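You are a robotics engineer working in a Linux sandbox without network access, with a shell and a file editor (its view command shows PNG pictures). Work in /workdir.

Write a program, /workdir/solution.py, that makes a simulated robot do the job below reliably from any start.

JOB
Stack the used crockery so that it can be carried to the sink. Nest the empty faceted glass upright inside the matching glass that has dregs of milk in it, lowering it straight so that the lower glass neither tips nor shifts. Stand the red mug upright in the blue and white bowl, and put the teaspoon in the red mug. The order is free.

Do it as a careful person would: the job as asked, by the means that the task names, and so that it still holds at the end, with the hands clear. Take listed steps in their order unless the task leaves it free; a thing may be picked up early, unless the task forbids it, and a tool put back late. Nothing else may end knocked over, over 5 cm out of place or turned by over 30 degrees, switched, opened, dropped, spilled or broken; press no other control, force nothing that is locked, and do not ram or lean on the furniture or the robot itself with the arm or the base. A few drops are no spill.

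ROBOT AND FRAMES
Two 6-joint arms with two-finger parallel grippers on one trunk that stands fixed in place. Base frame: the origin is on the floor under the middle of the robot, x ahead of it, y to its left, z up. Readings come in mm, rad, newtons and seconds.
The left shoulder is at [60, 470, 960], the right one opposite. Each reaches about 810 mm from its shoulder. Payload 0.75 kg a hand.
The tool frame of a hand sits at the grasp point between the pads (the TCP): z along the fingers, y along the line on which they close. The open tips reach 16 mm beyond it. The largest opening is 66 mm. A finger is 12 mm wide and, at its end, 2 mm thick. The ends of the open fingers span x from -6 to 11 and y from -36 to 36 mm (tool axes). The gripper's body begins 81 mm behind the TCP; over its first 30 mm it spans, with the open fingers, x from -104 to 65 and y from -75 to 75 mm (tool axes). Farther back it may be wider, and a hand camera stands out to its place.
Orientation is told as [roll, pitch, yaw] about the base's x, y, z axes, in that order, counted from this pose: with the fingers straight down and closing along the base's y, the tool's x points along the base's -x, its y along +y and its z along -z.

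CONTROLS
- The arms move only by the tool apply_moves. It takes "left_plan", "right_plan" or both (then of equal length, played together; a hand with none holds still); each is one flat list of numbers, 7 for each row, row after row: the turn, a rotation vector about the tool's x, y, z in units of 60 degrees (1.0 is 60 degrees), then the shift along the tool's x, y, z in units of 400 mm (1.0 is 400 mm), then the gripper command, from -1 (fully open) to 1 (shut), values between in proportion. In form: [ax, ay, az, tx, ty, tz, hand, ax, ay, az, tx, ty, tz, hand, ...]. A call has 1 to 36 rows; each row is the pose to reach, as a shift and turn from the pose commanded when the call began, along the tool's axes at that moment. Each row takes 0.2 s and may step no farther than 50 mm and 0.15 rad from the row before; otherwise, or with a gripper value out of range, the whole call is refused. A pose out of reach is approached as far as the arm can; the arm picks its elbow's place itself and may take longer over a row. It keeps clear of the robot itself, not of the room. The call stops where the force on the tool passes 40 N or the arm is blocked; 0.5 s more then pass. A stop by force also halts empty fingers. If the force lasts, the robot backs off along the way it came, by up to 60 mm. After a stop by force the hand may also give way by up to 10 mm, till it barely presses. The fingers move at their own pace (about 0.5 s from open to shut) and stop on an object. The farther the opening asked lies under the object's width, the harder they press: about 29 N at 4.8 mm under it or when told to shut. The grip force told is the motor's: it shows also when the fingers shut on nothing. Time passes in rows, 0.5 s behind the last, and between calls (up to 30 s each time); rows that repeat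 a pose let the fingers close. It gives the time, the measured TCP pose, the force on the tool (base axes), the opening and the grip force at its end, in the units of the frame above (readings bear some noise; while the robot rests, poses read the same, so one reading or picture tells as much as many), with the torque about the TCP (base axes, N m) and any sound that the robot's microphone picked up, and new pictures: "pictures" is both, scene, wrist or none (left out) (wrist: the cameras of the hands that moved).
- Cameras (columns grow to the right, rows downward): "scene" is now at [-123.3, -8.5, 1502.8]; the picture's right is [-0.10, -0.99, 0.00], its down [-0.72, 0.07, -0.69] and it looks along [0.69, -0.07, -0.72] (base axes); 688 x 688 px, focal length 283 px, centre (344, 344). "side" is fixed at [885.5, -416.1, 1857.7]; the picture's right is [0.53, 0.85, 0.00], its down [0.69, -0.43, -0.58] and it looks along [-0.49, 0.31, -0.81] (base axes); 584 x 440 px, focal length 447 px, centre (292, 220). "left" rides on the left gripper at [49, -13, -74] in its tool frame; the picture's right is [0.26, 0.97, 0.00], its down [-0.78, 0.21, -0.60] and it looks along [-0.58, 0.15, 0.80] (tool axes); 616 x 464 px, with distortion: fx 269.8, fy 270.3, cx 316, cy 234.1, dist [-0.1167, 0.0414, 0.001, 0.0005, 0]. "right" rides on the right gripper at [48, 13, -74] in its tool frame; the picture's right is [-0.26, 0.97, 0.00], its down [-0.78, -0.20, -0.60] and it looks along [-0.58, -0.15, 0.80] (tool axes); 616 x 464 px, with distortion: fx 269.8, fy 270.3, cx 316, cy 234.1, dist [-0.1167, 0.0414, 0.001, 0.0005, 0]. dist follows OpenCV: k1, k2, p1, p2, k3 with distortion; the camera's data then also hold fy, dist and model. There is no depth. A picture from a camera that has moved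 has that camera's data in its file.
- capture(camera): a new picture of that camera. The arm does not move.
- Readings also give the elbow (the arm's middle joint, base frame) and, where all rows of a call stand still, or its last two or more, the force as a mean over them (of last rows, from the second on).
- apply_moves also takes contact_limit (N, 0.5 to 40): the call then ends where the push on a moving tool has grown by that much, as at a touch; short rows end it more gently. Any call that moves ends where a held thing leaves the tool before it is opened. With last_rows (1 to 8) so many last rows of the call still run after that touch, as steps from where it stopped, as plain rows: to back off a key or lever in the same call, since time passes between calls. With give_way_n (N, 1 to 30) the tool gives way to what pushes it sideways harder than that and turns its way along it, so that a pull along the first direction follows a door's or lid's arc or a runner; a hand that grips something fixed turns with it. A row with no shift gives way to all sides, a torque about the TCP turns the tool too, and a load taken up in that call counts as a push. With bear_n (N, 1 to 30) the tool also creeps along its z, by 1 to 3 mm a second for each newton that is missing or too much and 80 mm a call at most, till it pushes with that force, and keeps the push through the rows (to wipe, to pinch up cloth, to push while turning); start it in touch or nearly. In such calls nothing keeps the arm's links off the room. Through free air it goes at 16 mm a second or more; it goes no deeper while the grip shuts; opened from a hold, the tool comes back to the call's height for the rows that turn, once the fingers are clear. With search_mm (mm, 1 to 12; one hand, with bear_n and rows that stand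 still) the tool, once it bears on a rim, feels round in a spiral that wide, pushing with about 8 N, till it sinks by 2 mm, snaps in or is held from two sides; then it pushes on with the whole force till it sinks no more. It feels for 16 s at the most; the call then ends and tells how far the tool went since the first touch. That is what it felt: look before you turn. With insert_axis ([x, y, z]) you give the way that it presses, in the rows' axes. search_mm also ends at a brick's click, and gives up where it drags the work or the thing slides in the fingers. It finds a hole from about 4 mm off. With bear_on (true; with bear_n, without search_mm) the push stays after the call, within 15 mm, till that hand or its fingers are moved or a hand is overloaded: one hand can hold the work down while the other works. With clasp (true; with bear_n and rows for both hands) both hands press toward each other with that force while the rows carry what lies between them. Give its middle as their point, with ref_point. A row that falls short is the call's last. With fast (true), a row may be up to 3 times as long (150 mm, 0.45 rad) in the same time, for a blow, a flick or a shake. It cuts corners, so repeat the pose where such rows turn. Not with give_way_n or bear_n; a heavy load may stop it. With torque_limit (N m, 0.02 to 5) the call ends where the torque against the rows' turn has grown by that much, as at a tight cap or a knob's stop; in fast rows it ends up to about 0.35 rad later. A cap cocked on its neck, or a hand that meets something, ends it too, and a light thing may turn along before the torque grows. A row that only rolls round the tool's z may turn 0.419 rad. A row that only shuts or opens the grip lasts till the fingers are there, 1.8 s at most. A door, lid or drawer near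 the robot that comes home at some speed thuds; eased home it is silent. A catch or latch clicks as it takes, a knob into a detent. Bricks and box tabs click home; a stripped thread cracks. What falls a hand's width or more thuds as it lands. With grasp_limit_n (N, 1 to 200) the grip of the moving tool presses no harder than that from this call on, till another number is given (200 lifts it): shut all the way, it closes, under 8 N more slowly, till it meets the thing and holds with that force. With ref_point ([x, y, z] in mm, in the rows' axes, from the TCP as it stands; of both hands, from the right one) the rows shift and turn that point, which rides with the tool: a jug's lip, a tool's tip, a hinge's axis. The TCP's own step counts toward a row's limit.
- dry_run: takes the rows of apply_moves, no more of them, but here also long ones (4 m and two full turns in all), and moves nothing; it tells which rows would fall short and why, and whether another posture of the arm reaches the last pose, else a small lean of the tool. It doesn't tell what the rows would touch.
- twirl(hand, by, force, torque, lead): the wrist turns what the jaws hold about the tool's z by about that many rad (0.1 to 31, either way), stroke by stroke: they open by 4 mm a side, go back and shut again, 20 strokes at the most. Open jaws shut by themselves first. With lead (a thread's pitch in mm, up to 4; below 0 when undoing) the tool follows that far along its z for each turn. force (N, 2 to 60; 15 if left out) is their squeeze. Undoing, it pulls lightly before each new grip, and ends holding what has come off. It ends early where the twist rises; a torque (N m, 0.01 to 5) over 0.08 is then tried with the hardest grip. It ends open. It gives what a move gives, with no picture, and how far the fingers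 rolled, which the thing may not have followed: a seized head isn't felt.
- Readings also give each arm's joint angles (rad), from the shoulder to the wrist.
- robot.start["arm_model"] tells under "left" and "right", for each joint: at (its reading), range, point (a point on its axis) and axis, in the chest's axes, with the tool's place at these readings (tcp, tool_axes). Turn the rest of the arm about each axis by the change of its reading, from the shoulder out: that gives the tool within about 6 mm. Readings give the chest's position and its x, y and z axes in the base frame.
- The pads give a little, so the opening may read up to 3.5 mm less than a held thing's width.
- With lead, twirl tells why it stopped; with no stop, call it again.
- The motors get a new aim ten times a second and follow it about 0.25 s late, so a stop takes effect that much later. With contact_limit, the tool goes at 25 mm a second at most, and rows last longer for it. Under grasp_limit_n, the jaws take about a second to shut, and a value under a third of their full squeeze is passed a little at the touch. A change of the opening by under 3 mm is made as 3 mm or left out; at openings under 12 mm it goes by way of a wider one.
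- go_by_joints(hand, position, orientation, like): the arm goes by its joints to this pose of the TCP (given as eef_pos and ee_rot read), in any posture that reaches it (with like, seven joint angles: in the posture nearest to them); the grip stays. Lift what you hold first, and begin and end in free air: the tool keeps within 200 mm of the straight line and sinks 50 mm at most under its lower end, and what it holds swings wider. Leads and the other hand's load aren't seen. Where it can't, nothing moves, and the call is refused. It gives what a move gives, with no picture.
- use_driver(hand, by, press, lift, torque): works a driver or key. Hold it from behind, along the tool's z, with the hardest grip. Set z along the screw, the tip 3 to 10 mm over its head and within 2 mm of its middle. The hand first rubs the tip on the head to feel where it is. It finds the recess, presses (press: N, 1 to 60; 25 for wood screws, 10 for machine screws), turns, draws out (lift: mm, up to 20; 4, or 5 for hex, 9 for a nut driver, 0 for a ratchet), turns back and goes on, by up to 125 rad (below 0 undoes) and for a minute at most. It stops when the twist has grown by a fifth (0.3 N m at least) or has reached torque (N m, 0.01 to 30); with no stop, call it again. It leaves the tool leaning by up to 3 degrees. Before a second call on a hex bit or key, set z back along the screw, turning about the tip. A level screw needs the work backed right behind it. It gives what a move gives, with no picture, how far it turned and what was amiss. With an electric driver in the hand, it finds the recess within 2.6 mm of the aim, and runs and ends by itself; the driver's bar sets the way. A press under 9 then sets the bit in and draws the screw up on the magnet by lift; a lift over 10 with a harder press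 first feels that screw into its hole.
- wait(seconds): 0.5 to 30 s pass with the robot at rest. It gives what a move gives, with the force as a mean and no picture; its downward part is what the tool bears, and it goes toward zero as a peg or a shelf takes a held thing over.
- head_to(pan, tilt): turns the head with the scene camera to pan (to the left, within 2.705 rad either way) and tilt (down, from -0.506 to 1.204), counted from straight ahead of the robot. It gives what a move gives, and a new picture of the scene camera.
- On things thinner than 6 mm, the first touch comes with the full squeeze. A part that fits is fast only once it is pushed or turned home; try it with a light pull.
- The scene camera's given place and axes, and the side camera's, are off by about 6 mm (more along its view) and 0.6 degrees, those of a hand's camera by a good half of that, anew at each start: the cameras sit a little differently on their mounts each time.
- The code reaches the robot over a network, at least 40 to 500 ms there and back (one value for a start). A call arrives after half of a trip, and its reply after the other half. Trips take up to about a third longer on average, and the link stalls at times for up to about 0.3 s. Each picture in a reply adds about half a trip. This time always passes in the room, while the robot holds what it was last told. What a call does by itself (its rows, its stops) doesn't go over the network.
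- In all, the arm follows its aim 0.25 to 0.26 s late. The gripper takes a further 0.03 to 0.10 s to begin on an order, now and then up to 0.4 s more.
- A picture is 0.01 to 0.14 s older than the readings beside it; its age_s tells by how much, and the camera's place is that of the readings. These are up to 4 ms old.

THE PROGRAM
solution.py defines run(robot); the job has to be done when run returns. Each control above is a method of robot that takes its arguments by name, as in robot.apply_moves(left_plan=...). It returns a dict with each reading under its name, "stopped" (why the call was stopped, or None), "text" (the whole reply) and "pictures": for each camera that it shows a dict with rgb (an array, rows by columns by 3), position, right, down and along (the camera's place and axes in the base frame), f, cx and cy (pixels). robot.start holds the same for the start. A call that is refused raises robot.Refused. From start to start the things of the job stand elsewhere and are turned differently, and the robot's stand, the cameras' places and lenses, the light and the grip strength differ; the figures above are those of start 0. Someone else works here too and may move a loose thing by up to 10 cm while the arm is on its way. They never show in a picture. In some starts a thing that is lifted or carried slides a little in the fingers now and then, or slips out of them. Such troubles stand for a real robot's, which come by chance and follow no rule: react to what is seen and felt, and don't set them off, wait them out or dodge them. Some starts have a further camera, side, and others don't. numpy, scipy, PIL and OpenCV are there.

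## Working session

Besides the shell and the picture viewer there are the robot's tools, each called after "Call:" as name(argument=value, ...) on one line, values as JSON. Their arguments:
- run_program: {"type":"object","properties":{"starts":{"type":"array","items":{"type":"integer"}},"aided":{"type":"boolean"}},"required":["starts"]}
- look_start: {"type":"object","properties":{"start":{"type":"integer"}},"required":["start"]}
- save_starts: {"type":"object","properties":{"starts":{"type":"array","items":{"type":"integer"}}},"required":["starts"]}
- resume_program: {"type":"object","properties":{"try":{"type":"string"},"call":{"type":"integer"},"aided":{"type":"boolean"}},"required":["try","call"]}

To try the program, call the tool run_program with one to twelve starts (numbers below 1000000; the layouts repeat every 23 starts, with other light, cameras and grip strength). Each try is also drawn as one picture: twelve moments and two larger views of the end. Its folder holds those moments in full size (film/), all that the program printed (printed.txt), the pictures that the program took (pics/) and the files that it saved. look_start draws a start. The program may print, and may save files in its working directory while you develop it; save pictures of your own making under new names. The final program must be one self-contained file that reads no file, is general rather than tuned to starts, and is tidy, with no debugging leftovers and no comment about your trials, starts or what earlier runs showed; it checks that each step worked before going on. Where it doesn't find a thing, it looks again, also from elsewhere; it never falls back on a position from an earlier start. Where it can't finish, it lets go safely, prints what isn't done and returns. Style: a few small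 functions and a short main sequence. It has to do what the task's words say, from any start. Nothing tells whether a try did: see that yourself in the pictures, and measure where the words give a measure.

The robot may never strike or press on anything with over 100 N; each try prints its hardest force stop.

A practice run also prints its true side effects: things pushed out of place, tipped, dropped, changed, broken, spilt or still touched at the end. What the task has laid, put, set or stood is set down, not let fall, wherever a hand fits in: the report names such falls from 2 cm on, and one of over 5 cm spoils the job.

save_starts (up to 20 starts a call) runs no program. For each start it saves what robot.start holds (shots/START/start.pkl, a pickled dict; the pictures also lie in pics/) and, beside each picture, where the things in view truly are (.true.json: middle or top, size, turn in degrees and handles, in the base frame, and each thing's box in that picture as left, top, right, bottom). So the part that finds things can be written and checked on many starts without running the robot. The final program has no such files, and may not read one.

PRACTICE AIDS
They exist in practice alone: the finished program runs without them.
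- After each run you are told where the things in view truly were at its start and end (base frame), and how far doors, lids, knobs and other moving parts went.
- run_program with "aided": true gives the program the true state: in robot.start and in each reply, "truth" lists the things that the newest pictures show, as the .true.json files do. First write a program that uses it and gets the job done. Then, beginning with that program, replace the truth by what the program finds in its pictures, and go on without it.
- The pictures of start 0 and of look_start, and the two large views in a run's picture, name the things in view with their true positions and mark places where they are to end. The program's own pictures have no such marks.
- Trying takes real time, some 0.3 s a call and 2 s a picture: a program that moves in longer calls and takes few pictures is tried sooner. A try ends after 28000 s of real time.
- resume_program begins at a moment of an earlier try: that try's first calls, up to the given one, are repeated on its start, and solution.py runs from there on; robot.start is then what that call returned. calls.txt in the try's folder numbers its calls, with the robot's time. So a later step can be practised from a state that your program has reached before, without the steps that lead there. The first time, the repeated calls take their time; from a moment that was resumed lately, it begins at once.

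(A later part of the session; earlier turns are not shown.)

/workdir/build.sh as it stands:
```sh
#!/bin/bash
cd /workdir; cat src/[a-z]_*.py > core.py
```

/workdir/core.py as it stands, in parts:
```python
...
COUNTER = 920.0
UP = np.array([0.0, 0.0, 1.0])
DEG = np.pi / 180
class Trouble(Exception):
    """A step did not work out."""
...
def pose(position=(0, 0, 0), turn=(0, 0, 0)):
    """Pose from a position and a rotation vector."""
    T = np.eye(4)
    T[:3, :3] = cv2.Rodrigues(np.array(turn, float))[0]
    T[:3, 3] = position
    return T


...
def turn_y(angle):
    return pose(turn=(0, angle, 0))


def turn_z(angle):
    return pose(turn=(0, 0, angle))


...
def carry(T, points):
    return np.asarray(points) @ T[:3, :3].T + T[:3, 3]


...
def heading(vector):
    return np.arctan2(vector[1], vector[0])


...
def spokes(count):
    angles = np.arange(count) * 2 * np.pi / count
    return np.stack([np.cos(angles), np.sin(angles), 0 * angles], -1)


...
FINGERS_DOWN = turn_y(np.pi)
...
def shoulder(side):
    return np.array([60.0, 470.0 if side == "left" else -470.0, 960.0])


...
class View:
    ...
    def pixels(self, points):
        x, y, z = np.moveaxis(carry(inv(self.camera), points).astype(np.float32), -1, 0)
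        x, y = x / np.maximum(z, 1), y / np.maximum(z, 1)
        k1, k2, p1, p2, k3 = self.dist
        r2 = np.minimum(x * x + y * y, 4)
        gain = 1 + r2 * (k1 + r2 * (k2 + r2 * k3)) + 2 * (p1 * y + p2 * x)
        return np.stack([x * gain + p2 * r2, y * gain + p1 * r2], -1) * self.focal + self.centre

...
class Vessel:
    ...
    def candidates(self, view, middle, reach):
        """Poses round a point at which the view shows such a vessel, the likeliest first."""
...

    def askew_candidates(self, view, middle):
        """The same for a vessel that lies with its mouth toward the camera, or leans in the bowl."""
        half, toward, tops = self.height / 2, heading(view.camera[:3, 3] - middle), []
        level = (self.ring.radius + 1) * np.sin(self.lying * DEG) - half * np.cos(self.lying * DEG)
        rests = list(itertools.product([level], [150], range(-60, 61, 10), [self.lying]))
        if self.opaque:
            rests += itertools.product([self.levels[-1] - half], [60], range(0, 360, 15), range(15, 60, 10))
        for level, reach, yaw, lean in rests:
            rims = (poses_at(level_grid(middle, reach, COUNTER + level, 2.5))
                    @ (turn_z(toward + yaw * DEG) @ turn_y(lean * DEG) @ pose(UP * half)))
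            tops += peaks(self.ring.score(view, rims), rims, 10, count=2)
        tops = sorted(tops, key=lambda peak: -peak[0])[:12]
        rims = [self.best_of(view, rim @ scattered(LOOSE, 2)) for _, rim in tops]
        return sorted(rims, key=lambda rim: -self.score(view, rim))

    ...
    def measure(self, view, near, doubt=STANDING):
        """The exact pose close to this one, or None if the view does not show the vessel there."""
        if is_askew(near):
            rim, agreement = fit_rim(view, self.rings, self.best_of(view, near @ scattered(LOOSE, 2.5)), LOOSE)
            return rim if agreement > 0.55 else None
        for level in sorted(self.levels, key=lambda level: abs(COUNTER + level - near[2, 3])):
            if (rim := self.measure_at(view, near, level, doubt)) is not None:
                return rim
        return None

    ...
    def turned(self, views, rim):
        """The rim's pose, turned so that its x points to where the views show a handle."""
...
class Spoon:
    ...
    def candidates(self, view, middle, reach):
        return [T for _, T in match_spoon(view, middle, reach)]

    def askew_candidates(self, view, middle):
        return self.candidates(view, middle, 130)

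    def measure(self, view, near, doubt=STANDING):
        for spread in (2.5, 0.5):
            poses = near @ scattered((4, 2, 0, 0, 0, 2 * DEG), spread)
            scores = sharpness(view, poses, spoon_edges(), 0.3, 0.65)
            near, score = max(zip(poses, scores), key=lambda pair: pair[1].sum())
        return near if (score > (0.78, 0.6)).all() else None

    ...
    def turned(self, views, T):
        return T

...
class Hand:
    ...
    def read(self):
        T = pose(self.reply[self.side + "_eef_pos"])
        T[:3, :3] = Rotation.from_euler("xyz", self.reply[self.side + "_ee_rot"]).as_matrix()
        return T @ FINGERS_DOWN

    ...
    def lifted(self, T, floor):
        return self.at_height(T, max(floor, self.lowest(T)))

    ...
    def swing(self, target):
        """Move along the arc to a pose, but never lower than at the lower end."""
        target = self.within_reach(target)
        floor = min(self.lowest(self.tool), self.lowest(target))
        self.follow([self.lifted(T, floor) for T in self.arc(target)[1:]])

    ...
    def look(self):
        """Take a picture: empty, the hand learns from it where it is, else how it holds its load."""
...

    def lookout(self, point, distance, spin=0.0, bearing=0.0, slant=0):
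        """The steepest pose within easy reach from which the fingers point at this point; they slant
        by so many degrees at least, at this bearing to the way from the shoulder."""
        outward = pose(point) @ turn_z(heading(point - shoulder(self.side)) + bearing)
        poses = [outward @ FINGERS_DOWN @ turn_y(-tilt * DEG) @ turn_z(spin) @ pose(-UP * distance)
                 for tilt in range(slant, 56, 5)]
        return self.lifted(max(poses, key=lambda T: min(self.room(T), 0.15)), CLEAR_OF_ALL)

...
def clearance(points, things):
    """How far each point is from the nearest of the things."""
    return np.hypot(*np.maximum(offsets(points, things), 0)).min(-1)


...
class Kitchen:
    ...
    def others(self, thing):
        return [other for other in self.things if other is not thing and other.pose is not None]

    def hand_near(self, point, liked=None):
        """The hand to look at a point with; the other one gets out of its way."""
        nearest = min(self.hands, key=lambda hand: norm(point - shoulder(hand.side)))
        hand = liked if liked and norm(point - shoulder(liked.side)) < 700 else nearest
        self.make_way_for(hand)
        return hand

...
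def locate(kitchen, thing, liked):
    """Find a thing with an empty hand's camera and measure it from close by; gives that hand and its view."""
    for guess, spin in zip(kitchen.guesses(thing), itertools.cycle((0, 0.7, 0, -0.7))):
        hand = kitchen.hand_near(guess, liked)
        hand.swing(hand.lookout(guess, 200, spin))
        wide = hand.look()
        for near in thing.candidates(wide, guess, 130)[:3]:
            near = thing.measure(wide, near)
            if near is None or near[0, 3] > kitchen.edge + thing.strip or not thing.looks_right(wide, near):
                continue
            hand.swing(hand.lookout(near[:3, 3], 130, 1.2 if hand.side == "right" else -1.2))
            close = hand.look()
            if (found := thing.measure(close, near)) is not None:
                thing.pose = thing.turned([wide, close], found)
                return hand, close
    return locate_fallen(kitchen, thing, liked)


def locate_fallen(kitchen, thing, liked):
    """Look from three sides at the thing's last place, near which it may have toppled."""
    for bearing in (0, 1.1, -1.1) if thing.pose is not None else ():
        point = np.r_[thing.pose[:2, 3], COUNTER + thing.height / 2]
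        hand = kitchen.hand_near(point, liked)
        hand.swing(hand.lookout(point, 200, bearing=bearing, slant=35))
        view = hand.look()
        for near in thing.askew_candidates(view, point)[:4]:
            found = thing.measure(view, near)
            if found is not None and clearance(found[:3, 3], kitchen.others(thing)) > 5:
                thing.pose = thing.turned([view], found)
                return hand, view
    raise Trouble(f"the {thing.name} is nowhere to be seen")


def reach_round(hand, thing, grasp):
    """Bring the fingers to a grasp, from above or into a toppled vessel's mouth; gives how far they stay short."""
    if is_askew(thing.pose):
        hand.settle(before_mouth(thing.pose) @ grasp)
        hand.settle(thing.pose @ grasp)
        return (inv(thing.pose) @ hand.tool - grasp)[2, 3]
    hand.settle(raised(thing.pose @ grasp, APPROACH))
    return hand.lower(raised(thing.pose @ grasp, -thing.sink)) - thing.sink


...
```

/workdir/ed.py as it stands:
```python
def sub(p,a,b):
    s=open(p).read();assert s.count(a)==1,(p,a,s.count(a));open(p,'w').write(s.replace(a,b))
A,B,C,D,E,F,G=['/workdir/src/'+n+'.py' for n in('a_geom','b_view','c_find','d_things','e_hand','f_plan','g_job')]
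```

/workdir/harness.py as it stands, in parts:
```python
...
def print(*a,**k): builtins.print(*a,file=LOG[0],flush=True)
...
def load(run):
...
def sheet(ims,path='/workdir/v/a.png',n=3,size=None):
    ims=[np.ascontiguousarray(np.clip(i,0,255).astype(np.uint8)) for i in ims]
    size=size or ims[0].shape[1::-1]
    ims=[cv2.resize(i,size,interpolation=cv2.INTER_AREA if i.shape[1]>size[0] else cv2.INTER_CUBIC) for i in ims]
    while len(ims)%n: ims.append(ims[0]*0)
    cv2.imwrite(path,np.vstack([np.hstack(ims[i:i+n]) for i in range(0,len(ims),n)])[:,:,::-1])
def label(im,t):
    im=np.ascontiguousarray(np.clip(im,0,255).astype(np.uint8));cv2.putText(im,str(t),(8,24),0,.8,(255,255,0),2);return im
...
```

Call:
run_program(starts=[1,4,9,12], aided=true)

```text
start 1: the program ran to its end; ended at 925 s after 347 calls; force stops 0; side effects: mug tipped; picture: runs/019_start1/film.png
truly, at the start (base frame, mm): faceted glass middle [385.0, -42.0, 965.0], turned 0.0 degrees; faceted glass middle [464.0, -300.0, 965.0], turned -175.0 degrees; mug middle [415.0, 207.0, 967.0], turned -90.0 degrees; cereal bowl middle [304.0, 398.0, 954.0], turned 148.0 degrees; teaspoon middle [267.0, 196.0, 927.0], turned -129.0 degrees; hob screw middle [536.0, -500.0, 923.0], turned -87.0 degrees; hob screw middle [540.0, -410.0, 928.0], turned -90.0 degrees; hob screw middle [562.0, -468.0, 923.0], turned 47.0 degrees; insulating tape middle [550.0, -630.0, 929.0], turned -90.0 degrees; spanner middle [525.0, 160.0, 924.0], turned -107.0 degrees; blanking cap middle [570.0, -280.0, 944.0], turned -90.0 degrees; gas union middle [570.0, -280.0, 935.0], turned -90.0 degrees; spanner middle [545.0, 315.0, 923.0], turned -42.0 degrees; tool drawer middle [465.0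, -431.0, 774.0], slid to 0.0 (shut 0.0, open 420.0); hob screw middle [654.0, -430.0, 932.0], turned -90.0 degrees; screw dish middle [670.0, -430.0, 933.0], turned -90.0 degrees
truly, at the end (base frame, mm): faceted glass middle [464.0, -300.0, 996.0], turned -50.0 degrees; faceted glass middle [464.0, -300.0, 965.0], turned -175.0 degrees; mug middle [424.0, 298.0, 951.0], turned -47.0 degrees; cereal bowl middle [304.0, 398.0, 954.0], turned 148.0 degrees; teaspoon middle [267.0, 196.0, 927.0], turned -129.0 degrees; hob screw middle [536.0, -500.0, 923.0], turned -87.0 degrees; hob screw middle [540.0, -410.0, 928.0], turned -90.0 degrees; hob screw middle [562.0, -468.0, 923.0], turned 47.0 degrees; insulating tape middle [550.0, -630.0, 929.0], turned -90.0 degrees; spanner middle [545.0, 315.0, 923.0], turned -42.0 degrees; black probe middle [495.0, 528.0, 926.0], turned -90.0 degrees; blanking cap middle [570.0, -280.0, 944.0], turned -90.0 degrees; gas union middle [570.0, -280.0, 935.0], turned -90.0 degrees; red probe middle [520.0, 528.0, 926.0], turned -90.0 degrees; spanner middle [525.0, 160.0, 924.0], turned -107.0 degrees; tool drawer middle [465.0, -431.0, 774.0], slid to 0.0 (shut 0.0, open 420.0)
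truly, parts that move: tool drawer slides from 0 (shut) to 420 (open) mm: 0 at the start, 0 to 0 on the way, 0 at the end
c247 Trouble: the red mug is no longer where it was.
c295 Trouble: the red mug is no longer where it was.
c347 Trouble: the red mug is no longer where it was.
c347 NOT DONE red mug

start 4: the program ran to its end; ended at 682 s after 284 calls; force stops 0; side effects: none; picture: runs/019_start4/film.png
truly, at the start (base frame, mm): faceted glass middle [348.0, -135.0, 965.0], turned -56.0 degrees; faceted glass middle [443.0, -378.0, 965.0], turned 24.0 degrees; mug middle [399.0, 5.0, 967.0], turned -72.0 degrees; cereal bowl middle [403.0, 349.0, 954.0], turned 119.0 degrees; teaspoon middle [298.0, 128.0, 927.0], turned -99.0 degrees; black probe middle [545.0, 478.0, 926.0], turned -90.0 degrees; red probe middle [570.0, 478.0, 926.0], turned -90.0 degrees; hob screw middle [590.0, -460.0, 928.0], turned -90.0 degrees; hob screw middle [586.0, -550.0, 923.0], turned -87.0 degrees; hob screw middle [612.0, -518.0, 923.0], turned 47.0 degrees; plug fuse middle [619.0, 455.0, 923.0], turned -82.0 degrees; black test lead middle [584.0, 635.0, 923.0]; red test lead middle [608.0, 595.0, 923.0]; blanking cap middle [620.0, -330.0, 944.0], turned -90.0 degrees; gas union middle [620.0, -330.0, 935.0], turned -90.0 degrees; insulating tape middle [600.0, -680.0, 929.0], turned -90.0 degrees
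truly, at the end (base frame, mm): faceted glass middle [444.0, -383.0, 995.0], turned 75.0 degrees; faceted glass middle [444.0, -383.0, 965.0], turned 47.0 degrees; mug middle [410.0, 361.0, 979.0], turned 59.0 degrees; cereal bowl middle [403.0, 349.0, 954.0], turned 119.0 degrees; teaspoon middle [298.0, 128.0, 927.0], turned -99.0 degrees; black probe middle [545.0, 478.0, 926.0], turned -90.0 degrees; spanner middle [595.0, 265.0, 923.0], turned -42.0 degrees; red probe middle [570.0, 478.0, 926.0], turned -90.0 degrees; plug fuse middle [619.0, 455.0, 923.0], turned -82.0 degrees; spanner middle [575.0, 110.0, 924.0], turned -107.0 degrees; hob screw middle [590.0, -460.0, 928.0], turned -90.0 degrees; red test lead middle [608.0, 595.0, 923.0]; hob screw middle [586.0, -550.0, 923.0], turned -87.0 degrees; igniter battery middle [718.0, 470.0, 927.0], turned -82.0 degrees; black test lead middle [584.0, 635.0, 923.0]; hob screw middle [612.0, -518.0, 923.0], turned 47.0 degrees
truly, parts that move: tool drawer slides from 0 (shut) to 420 (open) mm: 0 at the start, 0 to 0 on the way, 0 at the end; multimeter dial turns from -90 (shut) to 90 (open) degrees: 0 at the start, 0 to 0 on the way, 0 at the end

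start 9: the program ran to its end; ended at 1177 s after 397 calls; force stops 0; side effects: mug tipped; picture: runs/019_start9/film.png
truly, at the start (base frame, mm): faceted glass middle [372.0, -105.0, 965.0], turned 6.0 degrees; faceted glass middle [521.0, -297.0, 965.0], turned -107.0 degrees; mug middle [490.0, 38.0, 967.0], turned 33.0 degrees; cereal bowl middle [398.0, 284.0, 954.0], turned 83.0 degrees; teaspoon middle [368.0, 77.0, 927.0], turned -91.0 degrees; black probe middle [595.0, 478.0, 926.0], turned -90.0 degrees; red probe middle [620.0, 478.0, 926.0], turned -90.0 degrees; hob screw middle [640.0, -460.0, 928.0], turned -90.0 degrees; hob screw middle [636.0, -550.0, 923.0], turned -87.0 degrees; hob screw middle [662.0, -518.0, 923.0], turned 47.0 degrees; plug fuse middle [669.0, 455.0, 923.0], turned -82.0 degrees; black test lead middle [634.0, 635.0, 923.0]; red test lead middle [658.0, 595.0, 923.0]; blanking cap middle [670.0, -330.0, 944.0], turned -90.0 degrees
truly, at the end (base frame, mm): faceted glass middle [519.0, -297.0, 999.0], turned 33.0 degrees; faceted glass middle [520.0, -297.0, 965.0], turned -106.0 degrees; mug middle [504.0, 78.0, 951.0], turned 136.0 degrees; cereal bowl middle [398.0, 284.0, 954.0], turned 83.0 degrees; teaspoon middle [368.0, 77.0, 927.0], turned -91.0 degrees; cross-head screwdriver middle [600.0, -120.0, 934.0], turned 86.0 degrees; pliers middle [671.0, -102.0, 928.0], turned -81.0 degrees; spanner middle [625.0, 110.0, 924.0], turned -107.0 degrees; hob screw middle [640.0, -460.0, 928.0], turned -90.0 degrees; hob screw middle [636.0, -550.0, 923.0], turned -87.0 degrees; blanking cap middle [670.0, -330.0, 944.0], turned -90.0 degrees
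truly, parts that move: tool drawer slides from 0 (shut) to 420 (open) mm: 0 at the start, 0 to 0 on the way, 0 at the end
c295 Trouble: the red mug is not between the fingers.
c348 Trouble: the red mug is no longer where it was.
c397 Trouble: the red mug is no longer where it was.
c397 NOT DONE red mug

start 12: the program ran to its end; ended at 933 s after 350 calls; force stops 0; side effects: bistro glass tipped; picture: runs/019_start12/film.png
truly, at the start (base frame, mm): faceted glass middle [362.0, -86.0, 965.0], turned -98.0 degrees; faceted glass middle [560.0, -287.0, 965.0], turned 111.0 degrees; mug middle [519.0, 68.0, 967.0], turned -87.0 degrees; cereal bowl middle [443.0, 338.0, 954.0], turned 159.0 degrees; teaspoon middle [375.0, 121.0, 927.0], turned -87.0 degrees; hob screw middle [636.0, -500.0, 923.0], turned -87.0 degrees; hob screw middle [640.0, -410.0, 928.0], turned -90.0 degrees; hob screw middle [662.0, -468.0, 923.0], turned 47.0 degrees; insulating tape middle [650.0, -630.0, 929.0], turned -90.0 degrees
truly, at the end (base frame, mm): faceted glass middle [494.0, -325.0, 956.0], turned -109.0 degrees; faceted glass middle [560.0, -287.0, 965.0], turned 110.0 degrees; mug middle [431.0, 333.0, 980.0], turned -151.0 degrees; cereal bowl middle [443.0, 338.0, 954.0], turned 159.0 degrees; teaspoon middle [375.0, 121.0, 927.0], turned -87.0 degrees; spanner middle [645.0, 315.0, 923.0], turned -42.0 degrees; black probe middle [595.0, 528.0, 926.0], turned -90.0 degrees; red probe middle [620.0, 528.0, 926.0], turned -90.0 degrees; spanner middle [625.0, 160.0, 924.0], turned -107.0 degrees; sponge middle [760.0, 220.0, 936.0]; hob screw middle [636.0, -500.0, 923.0], turned -87.0 degrees; igniter battery middle [768.0, 520.0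, 927.0], turned -82.0 degrees; red test lead middle [658.0, 645.0, 923.0]; hob screw middle [640.0, -410.0, 928.0], turned -90.0 degrees; hob screw middle [662.0, -468.0, 923.0], turned 47.0 degrees
truly, parts that move: tool drawer slides from 0 (shut) to 420 (open) mm: 0 at the start, 0 to 0 on the way, 0 at the end
c112 Trouble: the empty glass is no longer where it was.
c164 Trouble: the empty glass is no longer where it was.
c215 Trouble: the empty glass is nowhere to be seen.
c215 NOT DONE empty glass
```

```bash
cd /workdir; for s in 1 9 12; do echo == $s; sed -n '/LAID/,$p' runs/019_start$s/log.txt | grep -v -E "a=0\.[0-3]. None|overview|  located (bowl|glass)|(bowl|with milk): a=" | cut -c1-175 | sed 's/  */ /g' | grep -v -E "lower c|carried|MOVED|let go" | head -48; done
```

```text
== 1
LAID empty glass [ 377.7 -160.5 960.8] mouth 157
 IS_IN v17 empty glass False 0.33 [ 447.9 -175.6 1010. ] yaw 0 tilt 0.0 False
 v18 c70 empty glass: a=0.88 [ 464.3 -300.9 1010. ] yaw 0 tilt 0.0 d [ 0.9 0.2 -0. ] | err [ 0.3 -0.9 -0. ] true yaw -175.0 tilt 0
 v20 c77 empty glass: a=0.43 None | err [ 10.5 678.9 8. ] true yaw 76.0 tilt 78
 v29 c98 empty glass: a=0.84 [ 463.1 -301.9 1010. ] yaw -0 tilt 0.0 d [ 0.6 0.6 -0. ] | err [-0.9 -1.9 -0. ] true yaw -175.0 tilt 0
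 v33 c107 empty glass: a=0.40 None | err [ 98.5 534. 8. ] true yaw 76.0 tilt 78
 v34 c110 empty glass: a=0.47 None | err [-50.8 -15.9 -42.2] true yaw 76.0 tilt 78
 v34 c110 empty glass: a=0.49 None | err [-57.6 -9.6 -39.8] true yaw 76.0 tilt 78
 v35 c112 empty glass: a=0.65 [ 455.7 -265. 962.6] yaw -74 tilt 79.8 d [-0.6 -0.8 0.5] | err [ -8.3 35. -47.4] true yaw -175.0 tilt 0
 v35 c112 empty glass: a=0.67 [ 455.4 -265.8 960.5] yaw -84 tilt 75.1 d [-0.7 -1.3 1.3] | err [ -8.6 34.2 -49.5] true yaw -175.0 tilt 0
 v35 c112 empty glass: a=0.61 [ 451.8 -270.3 964.1] yaw -64 tilt 74.5 d [-0.3 0.1 0.2] | err [-12.2 29.7 -45.9] true yaw -175.0 tilt 0
 v35 c112 empty glass: a=0.50 None | err [-19.1 26.8 -48. ] true yaw -175.0 tilt 0
 v36 c115 empty glass: a=0.94 [ 355.1 -142.2 968.6] yaw 160 tilt 78.3 d [-4.4 2.9 5.7] | err [-38.9 15.8 -33.4] true yaw 76.0 tilt 78
 located empty glass [ 355.1 -142.2 968.6] yaw 160 tilt 78.3 | err [-38.9 15.8 -33.4] true yaw 76.0 tilt 78
PLAN t283 empty glass right tilt 10 [ 1.3 0.5 1.5 -1.3 1.7 0.3] [-0.4 -0.1 0.2 0.7 -0.6 -0.1] [-0.9 0.3 1.3] 70
 v37 c117 empty glass: a=0.57 [ 355.4 -145. 965.4] yaw 162 tilt 82.4 d [ 0.3 -2.8 -3.1] | err [-36.6 14. -36.6] true yaw 76.0 tilt 78
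 v38 c119 empty glass: a=0.87 [ 354.6 -144.5 964.4] yaw 160 tilt 77.3 d [-0.8 0.4 -1.1] | err [-36.4 13.5 -37.6] true yaw 76.0 tilt 78
 v39 c127 HELD empty glass: a=0.76 [ 351.3 -139.6 980. ] yaw 165 tilt 80.0 hold [ 4. 39.4 -9.1] chg [-1.4 -1. -3.9 2.6 1.6 -0.4] | err [-39.7 15.4 -36. ] true yaw 76.0 t
 v40 c130 HELD empty glass: a=0.85 [ 461.1 -297.2 1142.5] yaw 0 tilt 3.8 hold [ 5.8 37.7 -7.2] chg [ 1.8 -1.6 1.9 -3.4 -0.3 -0.6] | err [-1.9 -1.2 -0.5] true yaw -51.0 tilt 3
 v41 c132 HELD empty glass: a=0.92 [ 461.2 -299.4 1143.7] yaw -1 tilt 0.3 hold [ 6. 37.6 -7.7] chg [ 0.2 -0.2 -0.4 -0.2 -0.3 0.6] | err [ 0.2 -1.4 -0.3] true yaw -51.0 tilt 
 located empty glass [ 464.4 -301.8 1038.9] yaw -0 tilt 1.7 | err [ 0.4 -1.8 -2.1] true yaw -50.0 tilt 1
 IS_IN v42 empty glass True 0.82 [ 464.4 -301.8 1038.9] yaw -0 tilt 1.7 [('facet', 464, -300, 996, 1), ('facet', 464, -300, 965, 0), ('mug', 415, 207, 967, 0), ('cerea', 304,
 v45 c161 red mug: a=1.00 [ 415. 225.5 1015. ] yaw 0 tilt 0.0 d [0.9 0.5 0. ] | err [ 0. -0.5 0.5] true yaw -90.0 tilt 0
 v46 c163 red mug: a=1.00 [ 415.3 225.7 1015. ] yaw 0 tilt 0.0 d [0.3 0.2 0. ] | err [ 0.3 -0.3 0.5] true yaw -90.0 tilt 0
 located red mug [ 415.3 225.7 1015. ] yaw -92 tilt 0.0 | err [ 0.3 -0.3 0.5] true yaw -90.0 tilt 0
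 v47 c165 red mug: a=1.00 [ 415.5 225.3 1015. ] yaw 0 tilt 0.0 d [-0.3 0.6 -0. ] | err [ 0.5 -0.7 0.5] true yaw -90.0 tilt 0
 v48 c167 red mug: a=1.00 [ 415.2 225.7 1015. ] yaw 0 tilt 0.0 d [-0.3 0.4 0. ] | err [ 0.2 -0.3 0.5] true yaw -90.0 tilt 0
 located red mug [ 415.2 225.7 1015. ] yaw -92 tilt 0.0 | err [ 0.2 -0.3 0.5] true yaw -90.0 tilt 0
 v49 c169 red mug: a=1.00 [ 414.6 226.1 1016. ] yaw -92 tilt 0.0 d [-0.6 0.4 1. ] | err [-0.4 0.1 1.5] true yaw -90.0 tilt 0
 v50 c171 red mug: a=1.00 [ 414.6 226.4 1016.7] yaw -92 tilt 0.0 d [0. 0.3 0.7] | err [-0.4 0.4 2.2] true yaw -90.0 tilt 0
 v51 c183 HELD red mug: a=0.77 [ 413.9 227.5 1021.5] yaw -92 tilt 1.8 hold [-0.1 37.6 -4.2] chg [ 2. -0.7 3. -0.2 1.5 -0.5] | err [ 2.6 -1.5 -1. ] true yaw -88.0 tilt 2
 v52 c185 HELD red mug: a=0.77 [ 445. 336. 1055.8] yaw -47 tilt 89.8 hold [-1.1 38.4 -2.8] chg [-1. 0.8 1.3 0.5 -1.8 0.2] | err [ 34.7 30.8 -40.7] true yaw -44.0 tilt
LAID red mug [443.8 338.5 959.6] mouth 42
 IS_IN v54 red mug False 0.39 [ 415.3 315.7 1015. ] yaw 0 tilt 0.0 False
 v55 c205 red mug: a=0.40 None | err [-65.8 -46.7 16.5] true yaw -47.0 tilt 89
 v55 c205 red mug: a=0.50 None | err [-76.3 88.3 16.5] true yaw -47.0 tilt 89
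 v57 c211 red mug: a=0.42 None | err [ -2.4 -288.5 16.5] true yaw -47.0 tilt 89
 v62 c223 red mug: a=0.46 None | err [-183. -106.4 16.5] true yaw -47.0 tilt 89
 v66 c232 red mug: a=0.42 None | err [ 48.5 -615.9 16.5] true yaw -47.0 tilt 89
 v68 c237 red mug: a=0.46 None | err [ 29. -139.4 16.5] true yaw -47.0 tilt 89
 v71 c243 red mug: a=0.52 None | err [ 3.5 -62.6 15.9] true yaw -47.0 tilt 89
 v71 c243 red mug: a=0.44 None | err [-32.8 -32.8 -45. ] true yaw -47.0 tilt 89
 v71 c243 red mug: a=0.48 None | err [ -0.6 -50.1 22.7] true yaw -47.0 tilt 89
 v72 c245 red mug: a=0.61 [377. 269.5 961.7] yaw 33 tilt 92.0 d [0.6 0. 0.6] | err [-34.1 -42.4 -36.8] true yaw -47.0 tilt 89
 located red mug [377. 269.5 961.7] yaw 124 tilt 92.0 | err [-34.1 -42.4 -36.8] true yaw -47.0 tilt 89
PLAN t584 red mug left tilt 20 [-1.1 0.3 2. 1.2 1.6 -1.7] [ 1.2 -0. 0.1 -2.3 0.4 -1.3] [-0.9 0.3 0.2] 83
Trouble: the red mug is no longer where it was.
 IS_IN v75 red mug False 0.35 [377. 269.5 961.7] yaw 124 tilt 92.0 False
== 9
LAID empty glass [ 429.3 -142.4 960.8] mouth -163
 IS_IN v17 empty glass False 0.36 [ 484.9 -162.3 1010. ] yaw 0 tilt 0.0 False
 v21 c78 empty glass: a=0.86 [ 523. -297.4 1010. ] yaw 0 tilt 0.0 d [-0.3 0.2 0. ] | err [ 2. -0.4 0. ] true yaw -107.0 tilt 0
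 v21 c78 empty glass: a=0.49 [ 691.7 -468.6 1010. ] yaw 0 tilt 0.0 d [ 0.3 -0. -0. ] | err [ 170.7 -171.6 -0. ] true yaw -107.0 tilt 0
 v22 c80 empty glass: a=0.42 None | err [-246.5 -327. 0. ] true yaw -107.0 tilt 0
 v23 c82 empty glass: a=0.88 [ 520.7 -296.5 1010. ] yaw -0 tilt 0.0 d [0.2 0. 0. ] | err [-0.3 0.5 0. ] true yaw -107.0 tilt 0
 v29 c96 empty glass: a=0.94 [ 520.9 -298.3 1010. ] yaw 0 tilt 0.0 d [-0.1 -0.3 -0. ] | err [-0.1 -1.3 -0. ] true yaw -107.0 tilt 0
 v34 c108 empty glass: a=0.81 [ 429.7 -141.8 966.9] yaw -158 tilt 80.8 d [ 0.4 1.1 -0.4] | err [-42.3 -14.8 -34.1] true yaw 152.0 tilt 79
 located empty glass [ 429.7 -141.8 966.9] yaw -158 tilt 80.8 | err [-42.3 -14.8 -34.1] true yaw 152.0 tilt 79
PLAN t286 empty glass right tilt 20 [ 0.9 0.1 2.1 -1.6 0.6 1.7] [-0.4 -0.4 0.4 0.7 -0.6 -2.8] [-0.7 0.1 1.8] 61
 v35 c110 empty glass: a=0.80 [ 429.9 -140.4 963.9] yaw -159 tilt 78.6 d [ 0.2 1.4 -3. ] | err [-42.1 -13.4 -37.1] true yaw 152.0 tilt 79
 v36 c112 empty glass: a=0.88 [ 430.7 -140.2 963.5] yaw -159 tilt 79.3 d [ 0.9 0.2 -0.4] | err [-41.3 -13.2 -37.5] true yaw 152.0 tilt 79
 v37 c120 HELD empty glass: a=0.67 [ 431.1 -141.6 974. ] yaw -154 tilt 77.1 hold [ 5.7 37.2 -3.1] chg [-1.2 -3.2 0.7 -2.4 0.6 -1.9] | err [-38.9 -14.6 -37. ] true yaw 155.0
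 v38 c123 HELD empty glass: a=0.96 [ 521.7 -299.3 1142.6] yaw 44 tilt 1.4 hold [ 5.3 38. -4.9] chg [-0.4 0.8 -1.8 1.1 0.7 1. ] | err [ 0.7 -0.3 0.6] true yaw 32.0 tilt 2
 located empty glass [ 521.3 -296.5 1042.1] yaw 0 tilt 0.8 | err [ 2.3 0.5 -1.9] true yaw 33.0 tilt 1
 IS_IN v39 empty glass True 0.92 [ 521.3 -296.5 1042.1] yaw 0 tilt 0.8 [('facet', 519, -297, 999, 1), ('facet', 520, -297, 965, 0), ('mug', 490, 38, 967, 0), ('cerea', 398, 2
 v42 c154 red mug: a=0.83 [ 482.7 27.2 1015. ] yaw -0 tilt 0.0 d [ 0.6 -0.5 0. ] | err [ 8.6 -0.4 0.5] true yaw 33.0 tilt 0
 v43 c156 red mug: a=0.91 [ 483.3 26.9 1015. ] yaw -0 tilt 0.0 d [ 0.6 -0.3 0. ] | err [ 9.2 -0.7 0.5] true yaw 33.0 tilt 0
 located red mug [ 483.3 26.9 1015. ] yaw 28 tilt 0.0 | err [ 9.2 -0.7 0.5] true yaw 33.0 tilt 0
 v44 c158 red mug: a=0.88 [ 483.3 27.2 1015. ] yaw -0 tilt 0.0 d [ 1. -0.3 0. ] | err [ 9.2 -0.5 0.5] true yaw 33.0 tilt 0
 v45 c160 red mug: a=0.84 [ 483. 27.4 1015. ] yaw 0 tilt 0.0 d [-0.3 0.2 -0. ] | err [ 8.9 -0.3 0.5] true yaw 33.0 tilt 0
 located red mug [ 483. 27.4 1015. ] yaw 28 tilt 0.0 | err [ 8.9 -0.3 0.5] true yaw 33.0 tilt 0
 v46 c162 red mug: a=1.00 [ 481.4 28.1 1017.1] yaw 28 tilt 0.0 d [-1.6 0.7 2.1] | err [7.3 0.4 2.6] true yaw 33.0 tilt 0
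 v47 c164 red mug: a=0.96 [ 481.2 27.7 1016.3] yaw 28 tilt 0.0 d [-0.1 -0.4 -0.8] | err [ 7.2 -0. 1.8] true yaw 33.0 tilt 0
 v48 c178 HELD red mug: a=1.00 [ 484.4 27.8 1018.4] yaw 29 tilt 0.9 hold [-1.3 41. -2.1] chg [ 1.1 2.7 5.7 -0.5 -0.7 -0.9] | err [13.8 -1. -1.1] true yaw 36.0 tilt 3
 v49 c180 HELD red mug: a=0.81 [530.4 77.9 978.7] yaw 150 tilt 88.0 hold [-4.3 41.6 -2.7] chg [-2.9 0.5 -0.6 0.1 -2.8 -0.4] | err [ 30.1 39.7 -46.8] true yaw 149.0 tilt 88
LAID red mug [524.3 74.4 959.6] mouth 58
 IS_IN v51 red mug False 0.24 [ 500.9 61. 1015. ] yaw 0 tilt 0.0 False
 v52 c202 red mug: a=0.41 None | err [-110.1 37.3 16.5] true yaw 147.0 tilt 89
 v54 c208 red mug: a=0.53 None | err [-64.5 -88.6 16.5] true yaw 147.0 tilt 89
 v55 c210 red mug: a=0.42 None | err [ 145.5 -258. 16.5] true yaw 147.0 tilt 89
 v56 c212 red mug: a=0.50 None | err [-215.4 -553.7 16.5] true yaw 147.0 tilt 89
 v56 c212 red mug: a=0.42 None | err [-218.4 -667.7 16.5] true yaw 147.0 tilt 89
 v57 c214 red mug: a=0.82 [ 516.2 -297. 1015. ] yaw 0 tilt 0.0 d [ 0.2 -0.5 -0. ] | err [ 23.2 -334.6 16.5] true yaw 147.0 tilt 89
 v57 c214 red mug: a=0.41 None | err [-218.4 -415.2 16.5] true yaw 147.0 tilt 89
 v60 c221 red mug: a=0.40 None | err [-210.9 244.8 16.5] true yaw 147.0 tilt 89
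 v63 c228 red mug: a=0.79 [ 517.8 -299.5 1015. ] yaw 0 tilt 0.0 d [-0.2 -0. -0. ] | err [ 24.8 -337.2 16.5] true yaw 147.0 tilt 89
 v66 c235 red mug: a=0.53 None | err [-58.9 261.3 16.5] true yaw 147.0 tilt 89
 v68 c239 red mug: a=0.40 None | err [-68.8 44.5 -38.7] true yaw 147.0 tilt 89
 v69 c242 red mug: a=0.70 [451.3 -2.3 963.4] yaw 61 tilt 92.0 d [ 0.8 0.3 -0.1] | err [-41.6 -39.9 -35.1] true yaw 147.0 tilt 89
 located red mug [451.3 -2.3 963.4] yaw 153 tilt 92.0 | err [-41.6 -39.9 -35.1] true yaw 147.0 tilt 89
PLAN t622 red mug right tilt 30 [ 0.6 0.6 1.5 1.7 0.9 -0.9] relay [-0.3 -0.3 0.2 0.7 -0.5 -2.8] [-0.9 0.1 1.8] 90
 v75 c258 red mug: a=0.83 [ 516. -297.3 1015. ] yaw -0 tilt 0.0 d [ 0. 0.7 -0. ] | err [ 23.1 -334.9 16.5] true yaw 147.0 tilt 89
 v75 c258 red mug: a=0.53 None | err [-204.9 -343.2 16.5] true yaw 147.0 tilt 89
 v78 c265 red mug: a=0.49 None | err [-198.9 280.8 16.5] true yaw 147.0 tilt 89
 v81 c272 red mug: a=0.78 [ 516.6 -299.5 1015. ] yaw 0 tilt 0.0 d [ 0.1 -0. -0. ] | err [ 23.6 -337.2 16.5] true yaw 147.0 tilt 89
 v82 c274 red mug: a=0.60 None | err [-63.4 -90.7 16.5] true yaw 147.0 tilt 89
 v84 c279 red mug: a=0.53 None | err [-57.4 250.8 16.5] true yaw 147.0 tilt 89
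== 12
LAID empty glass [ 442.8 -251.5 960.8] mouth -71
 IS_IN v17 empty glass False 0.4 [ 471.4 -272. 1010. ] yaw 0 tilt 0.0 False
 v18 c69 empty glass: a=0.89 [ 552.7 -285.3 1010. ] yaw 0 tilt 0.0 d [-0.2 -0.3 -0. ] | err [-7.3 1.7 -0. ] true yaw 111.0 tilt 0
 v18 c69 empty glass: a=0.42 None | err [-31.1 19. 8. ] true yaw -2.0 tilt 78
 v18 c69 empty glass: a=0.42 None | err [ -5.6 119. 0. ] true yaw 111.0 tilt 0
 v23 c82 empty glass: a=0.49 [ 275.6 -350.6 1010. ] yaw 0 tilt 0.0 d [ 1.1 -6.1 0. ] | err [-162.4 -121.6 8. ] true yaw -2.0 tilt 78
 v30 c98 empty glass: a=0.92 [ 552.9 -285.2 1010. ] yaw -0 tilt 0.0 d [0.4 0.8 0. ] | err [-7.1 1.8 0. ] true yaw 111.0 tilt 0
 v30 c98 empty glass: a=0.50 None | err [ -1. -57. 8.] true yaw -2.0 tilt 78
 v35 c110 empty glass: a=0.60 [ 366.7 -266.1 959.1] yaw -151 tilt 82.7 d [0.4 0.4 0.3] | err [-76.3 -14.1 -42.9] true yaw -1.0 tilt 78
 located empty glass [ 366.7 -266.1 959.1] yaw -151 tilt 82.7 | err [-76.3 -14.1 -42.9] true yaw -1.0 tilt 78
PLAN t268 empty glass right tilt 30 [ 0.2 -0.2 2.5 1.6 0.4 -1.6] [ 1.9 0.1 0.1 -4.3 1.3 -0.6] [-0.3 -0.3 0.5] 60
Trouble: the empty glass is no longer where it was.
 IS_IN v38 empty glass False 0.44 [ 366.7 -266.1 959.1] yaw -151 tilt 82.7 False
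 v39 c122 empty glass: a=0.49 None | err [-168.8 -3.6 -42.9] true yaw -1.0 tilt 78
 v44 c135 empty glass: a=0.49 None | err [-175. -78.5 8. ] true yaw -2.0 tilt 78
 v50 c149 empty glass: a=0.92 [ 552.1 -285.7 1010. ] yaw -0 tilt 0.0 d [1.1 0.3 0. ] | err [-7.9 1.3 0. ] true yaw 111.0 tilt 0
 v55 c161 empty glass: a=0.61 [ 244.9 -155.3 968.2] yaw -149 tilt 89.7 d [ 0.8 -0.2 1.6] | err [-212.1 137.7 -33.8] true yaw -2.0 tilt 78
 located empty glass [ 244.9 -155.3 968.2] yaw -149 tilt 89.7 | err [-212.1 137.7 -33.8] true yaw -2.0 tilt 78
PLAN t413 empty glass right tilt 20 [ 1.5 0.2 2. -1. 1.6 1.8] [ 2. 0.1 0.1 -4.3 1.4 -0.6] [-0.6 -0.5 0.7] 96
Trouble: the empty glass is no longer where it was.
 IS_IN v58 empty glass False 0.44 [ 244.9 -155.3 968.2] yaw -149 tilt 89.7 False
 v64 c184 empty glass: a=0.49 None | err [-186. -38.5 8. ] true yaw -2.0 tilt 78
 v70 c198 empty glass: a=0.90 [ 552.4 -285.6 1010. ] yaw 0 tilt 0.0 d [-0.1 0.4 -0. ] | err [-7.6 1.4 -0. ] true yaw 111.0 tilt 0
 v75 c210 empty glass: a=0.52 None | err [-279.8 69.8 -37.2] true yaw -109.0 tilt 79
 v77 c215 empty glass: a=0.50 None | err [-410.7 64.8 -38.6] true yaw -109.0 tilt 79
 v77 c215 empty glass: a=0.52 None | err [-388.2 57.9 -52. ] true yaw -109.0 tilt 79
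 v77 c215 empty glass: a=0.50 None | err [-390.2 42.8 -39.3] true yaw -109.0 tilt 79
 v77 c215 empty glass: a=0.48 None | err [-339.6 194. -44.6] true yaw -109.0 tilt 79
Trouble: the empty glass is nowhere to be seen.
NOT DONE empty glass
 v80 c222 red mug: a=0.99 [ 512.3 86.8 1015. ] yaw -0 tilt 0.0 d [ 0.5 -0.5 0. ] | err [-5.7 -0.2 0.5] true yaw -87.0 tilt 0
 v81 c224 red mug: a=1.00 [ 513.1 86. 1015. ] yaw -0 tilt 0.0 d [ 0.8 -0.8 -0. ] | err [-4.9 -1. 0.5] true yaw -87.0 tilt 0
 located red mug [ 513.1 86. 1015. ] yaw -88 tilt 0.0 | err [-4.9 -1. 0.5] true yaw -87.0 tilt 0
 v82 c226 red mug: a=0.99 [ 512. 86.9 1015. ] yaw -0 tilt 0.0 d [-0.2 0.4 0. ] | err [-6.1 -0.1 0.5] true yaw -87.0 tilt 0
 v83 c228 red mug: a=1.00 [ 513.2 86.2 1015. ] yaw -0 tilt 0.0 d [ 1.3 -0.6 -0. ] | err [-4.8 -0.7 0.5] true yaw -87.0 tilt 0
 located red mug [ 513.2 86.2 1015. ] yaw -88 tilt 0.0 | err [-4.8 -0.7 0.5] true yaw -87.0 tilt 0
 v84 c230 red mug: a=1.00 [ 513.3 86.7 1011.8] yaw -88 tilt 0.0 d [ 0.1 0.5 -3.2] | err [-4.7 -0.2 -2.7] true yaw -87.0 tilt 0
 v85 c232 red mug: a=1.00 [ 513.9 86.2 1012.2] yaw -88 tilt 0.0 d [ 0.6 -0.6 0.4] | err [-4.2 -0.8 -2.3] true yaw -87.0 tilt 0
 v86 c247 HELD red mug: a=1.00 [ 508.8 85.2 1009.4] yaw -93 tilt 6.9 hold [ 0.7 38.8 3.5] chg [-8.1 0.5 7.3 -4.5 7.7 2.5] | err [-6.5 -7.8 -8.1] true yaw -88.0 tilt 9
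 v87 c250 HELD red mug: a=0.99 [ 433.9 94.1 1010.8] yaw 139 tilt 80.0 hold [ 8.9 34.6 -8.7] chg [ 8.2 -4.2 -12.3 -4.1 9.3 -0.2] | err [-42.5 -29.7 -29.7] true yaw 144.
LAID red mug [442.5 108.7 959.6] mouth -134
 IS_IN v89 red mug False 0.29 [ 501.4 135.5 1015. ] yaw 0 tilt 0.0 False
 v91 c275 red mug: a=0.40 None | err [-59.7 95.2 16.5] true yaw 136.0 tilt 89
 v93 c280 red mug: a=0.45 None | err [ 80.4 -263.7 16.5] true yaw 136.0 tilt 89
 v94 c282 red mug: a=0.44 None | err [ 3.8 -514.3 16.5] true yaw 136.0 tilt 89
 v94 c282 red mug: a=0.49 None | err [-215.2 -748.3 16.5] true yaw 136.0 tilt 89
 v96 c287 red mug: a=0.49 None | err [ -53.2 -307.8 16.5] true yaw 136.0 tilt 89
 v98 c291 red mug: a=0.42 None | err [-66.7 53.2 16.5] true yaw 136.0 tilt 89
```

```bash
cd /workdir; cat > t69.py <<'E'
from harness import *
from core import *
ims=[]
for a in sys.argv[1:]:
    r,ks=a.split(':');V=load(r)
    for k in map(int,ks.split(',')):
        v=V[k];im=np.clip(v.rgb*1.2,0,255).astype(np.uint8)
        for n,name,j,near,T in V.calls:
            if j==k and T is not None:
                for u in v.pixels(carry(T,spokes(24)*40)): cv2.circle(im,tuple(np.clip(u,-99,999).astype(int)),2,(0,255,0),-1)
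        ims.append(label(im,r[-2:]+' '+str(k)));print(k,v.camera[:3,3])
sheet(ims,size=(540,406))
E
python t69.py 019_start1:71,72,73 019_start9:68,69,70 019_start12:35,36,55
```

```text
71 [ 239.   380.5 1160.5]
72 [ 274.4  185.7 1163.4]
73 [ 283.7  236.3 1057.5]
68 [ 348.5  186.8 1164.3]
69 [ 263.6  -23.9 1089.4]
70 [ 326.9 -134.8 1169.2]
35 [ 290.1 -341.7 1163.4]
36 [ 297.1 -350.7 1062.4]
55 [ 197.7 -357.7 1161.3]
```

View /workdir/v/a.png

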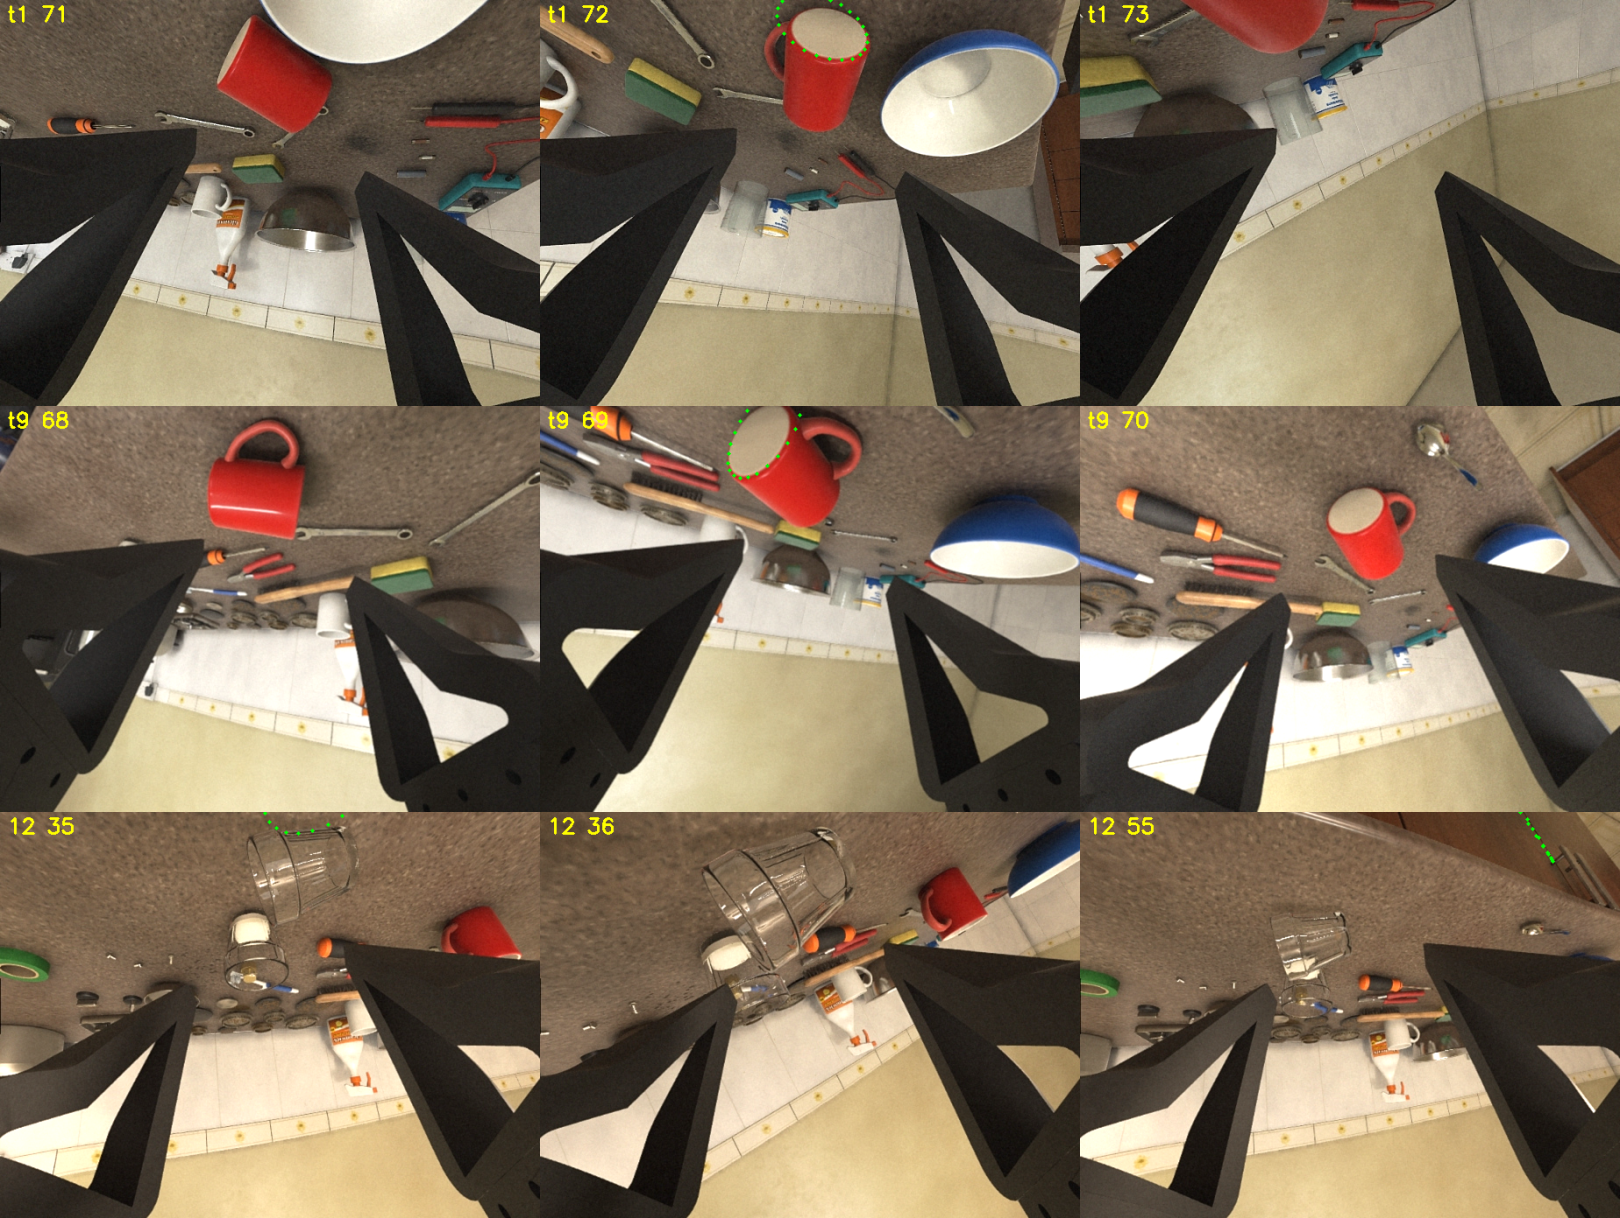

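```bash
cd /workdir; cat > p6.py <<'E'
from ed import *
s=open(E).read();i=s.index('    def lookout(');j=s.index('        return self.lifted(max(poses')
s=s[:i]+'''    def lookout(self, point, distance, spin=0.0, toward=None):
        """The steepest pose within easy reach from which the fingers point at this point, or slant
        at it toward a heading."""
        outward = pose(point) @ turn_z(heading(point - shoulder(self.side)) if toward is None else toward)
        poses = [outward @ FINGERS_DOWN @ turn_y(-tilt * DEG) @ turn_z(spin) @ pose(-UP * distance)
                 for tilt in range(0 if toward is None else 35, 56, 5)]
'''+s[j:]
open(E,'w').write(s)
s=open(G).read();i=s.index('def locate_fallen(');j=s.index('def reach_round(')
s=s[:i]+'''def locate_toppled(kitchen, vessel, liked):
    """The same for a vessel that may have toppled near its last place, which is looked at from three sides."""
    point = np.r_[vessel.pose[:2, 3], COUNTER]
    hand = kitchen.hand_near(point, liked)
    for bearing in (0, 1.3, -1.3):
        hand.swing(hand.lookout(point, 220, toward=heading(point - shoulder(hand.side)) + bearing))
        wide = hand.look()
        for near in vessel.askew_candidates(wide, point)[:3]:
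            near = vessel.measure(wide, near)
            if near is None or clearance(near[:3, 3], kitchen.others(vessel)) < 5:
                continue
            hand.swing(hand.lookout(near[:3, 3] - UP * 20, 160, toward=heading(-near[:, 2])))
            close = hand.look()
            if (found := vessel.measure(close, near)) is not None:
                vessel.pose = vessel.turned([wide, close], found)
                return hand, close
    raise Trouble(f"the {vessel.name} is nowhere to be seen")


'''+s[j:]
open(G,'w').write(s)
sub(G,'''    return locate_fallen(kitchen, thing, liked)
''','''    if isinstance(thing, Vessel) and thing.pose is not None:
        return locate_toppled(kitchen, thing, liked)
    raise Trouble(f"the {thing.name} is nowhere to be seen")
''')
sub(D,'''    def askew_candidates(self, view, middle):
        return self.candidates(view, middle, 130)

''','')
sub(D,"return rim if agreement > 0.55 else None","return rim if agreement > (0.7 if self.opaque else 0.55) else None")
sub(D,"range(-60, 61, 10), [self.lying]","range(-70, 71, 10), [self.lying]")
E
python p6.py; ./build.sh; grep -n "red mug.*tilt [89][0-9]\." runs/019_start4/log.txt runs/019_start12/log.txt | cut -c1-110 | head -20
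```

```text
runs/019_start4/log.txt:111: v50 c183 HELD red mug: a=0.93 [400.9 137.9 985.8] yaw -93 tilt 85.1 hold [  0.7 -
runs/019_start4/log.txt:173: v70 c244 red mug: a=0.86 [395.8 137.8 959.5] yaw 173 tilt 88.5 d [-0.1 -0.4  0.6]
runs/019_start4/log.txt:174:  located red mug [395.8 137.8 959.5] yaw -100 tilt 88.5 | err [-46.9   6.1 -39. ]
runs/019_start4/log.txt:176: v71 c246 red mug: a=0.67 [395.8 139.  959.8] yaw -102 tilt 88.0 d [-0.   1.2  0.3
runs/019_start4/log.txt:177: v72 c248 red mug: a=1.00 [396.5 138.5 959.4] yaw -100 tilt 88.8 d [ 0.8 -0.5 -0.4
runs/019_start4/log.txt:178: v73 c255 HELD red mug: a=0.99 [397.  140.6 970.4] yaw -104 tilt 83.9 hold [  8.4 
runs/019_start12/log.txt:224: v87 c250 HELD red mug: a=0.99 [ 433.9   94.1 1010.8] yaw 139 tilt 80.0 hold [ 8.
runs/019_start12/log.txt:286: v107 c312 red mug: a=0.98 [445.   99.4 959.1] yaw 45 tilt 90.2 d [ 0.2 -0.3  0.6
runs/019_start12/log.txt:287:  located red mug [445.   99.4 959.1] yaw 134 tilt 90.2 | err [-41.7 -32.4 -39.4]
runs/019_start12/log.txt:289: v108 c314 red mug: a=1.00 [446.3  99.6 958.9] yaw 136 tilt 90.0 d [ 1.3  0.2 -0.
runs/019_start12/log.txt:290: v109 c316 red mug: a=0.99 [446.5  99.7 958.7] yaw 136 tilt 89.6 d [ 0.2  0.1 -0.
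runs/019_start12/log.txt:291: v110 c324 HELD red mug: a=0.99 [449.5  97.9 972.6] yaw 141 tilt 85.0 hold [ 8.9 
```

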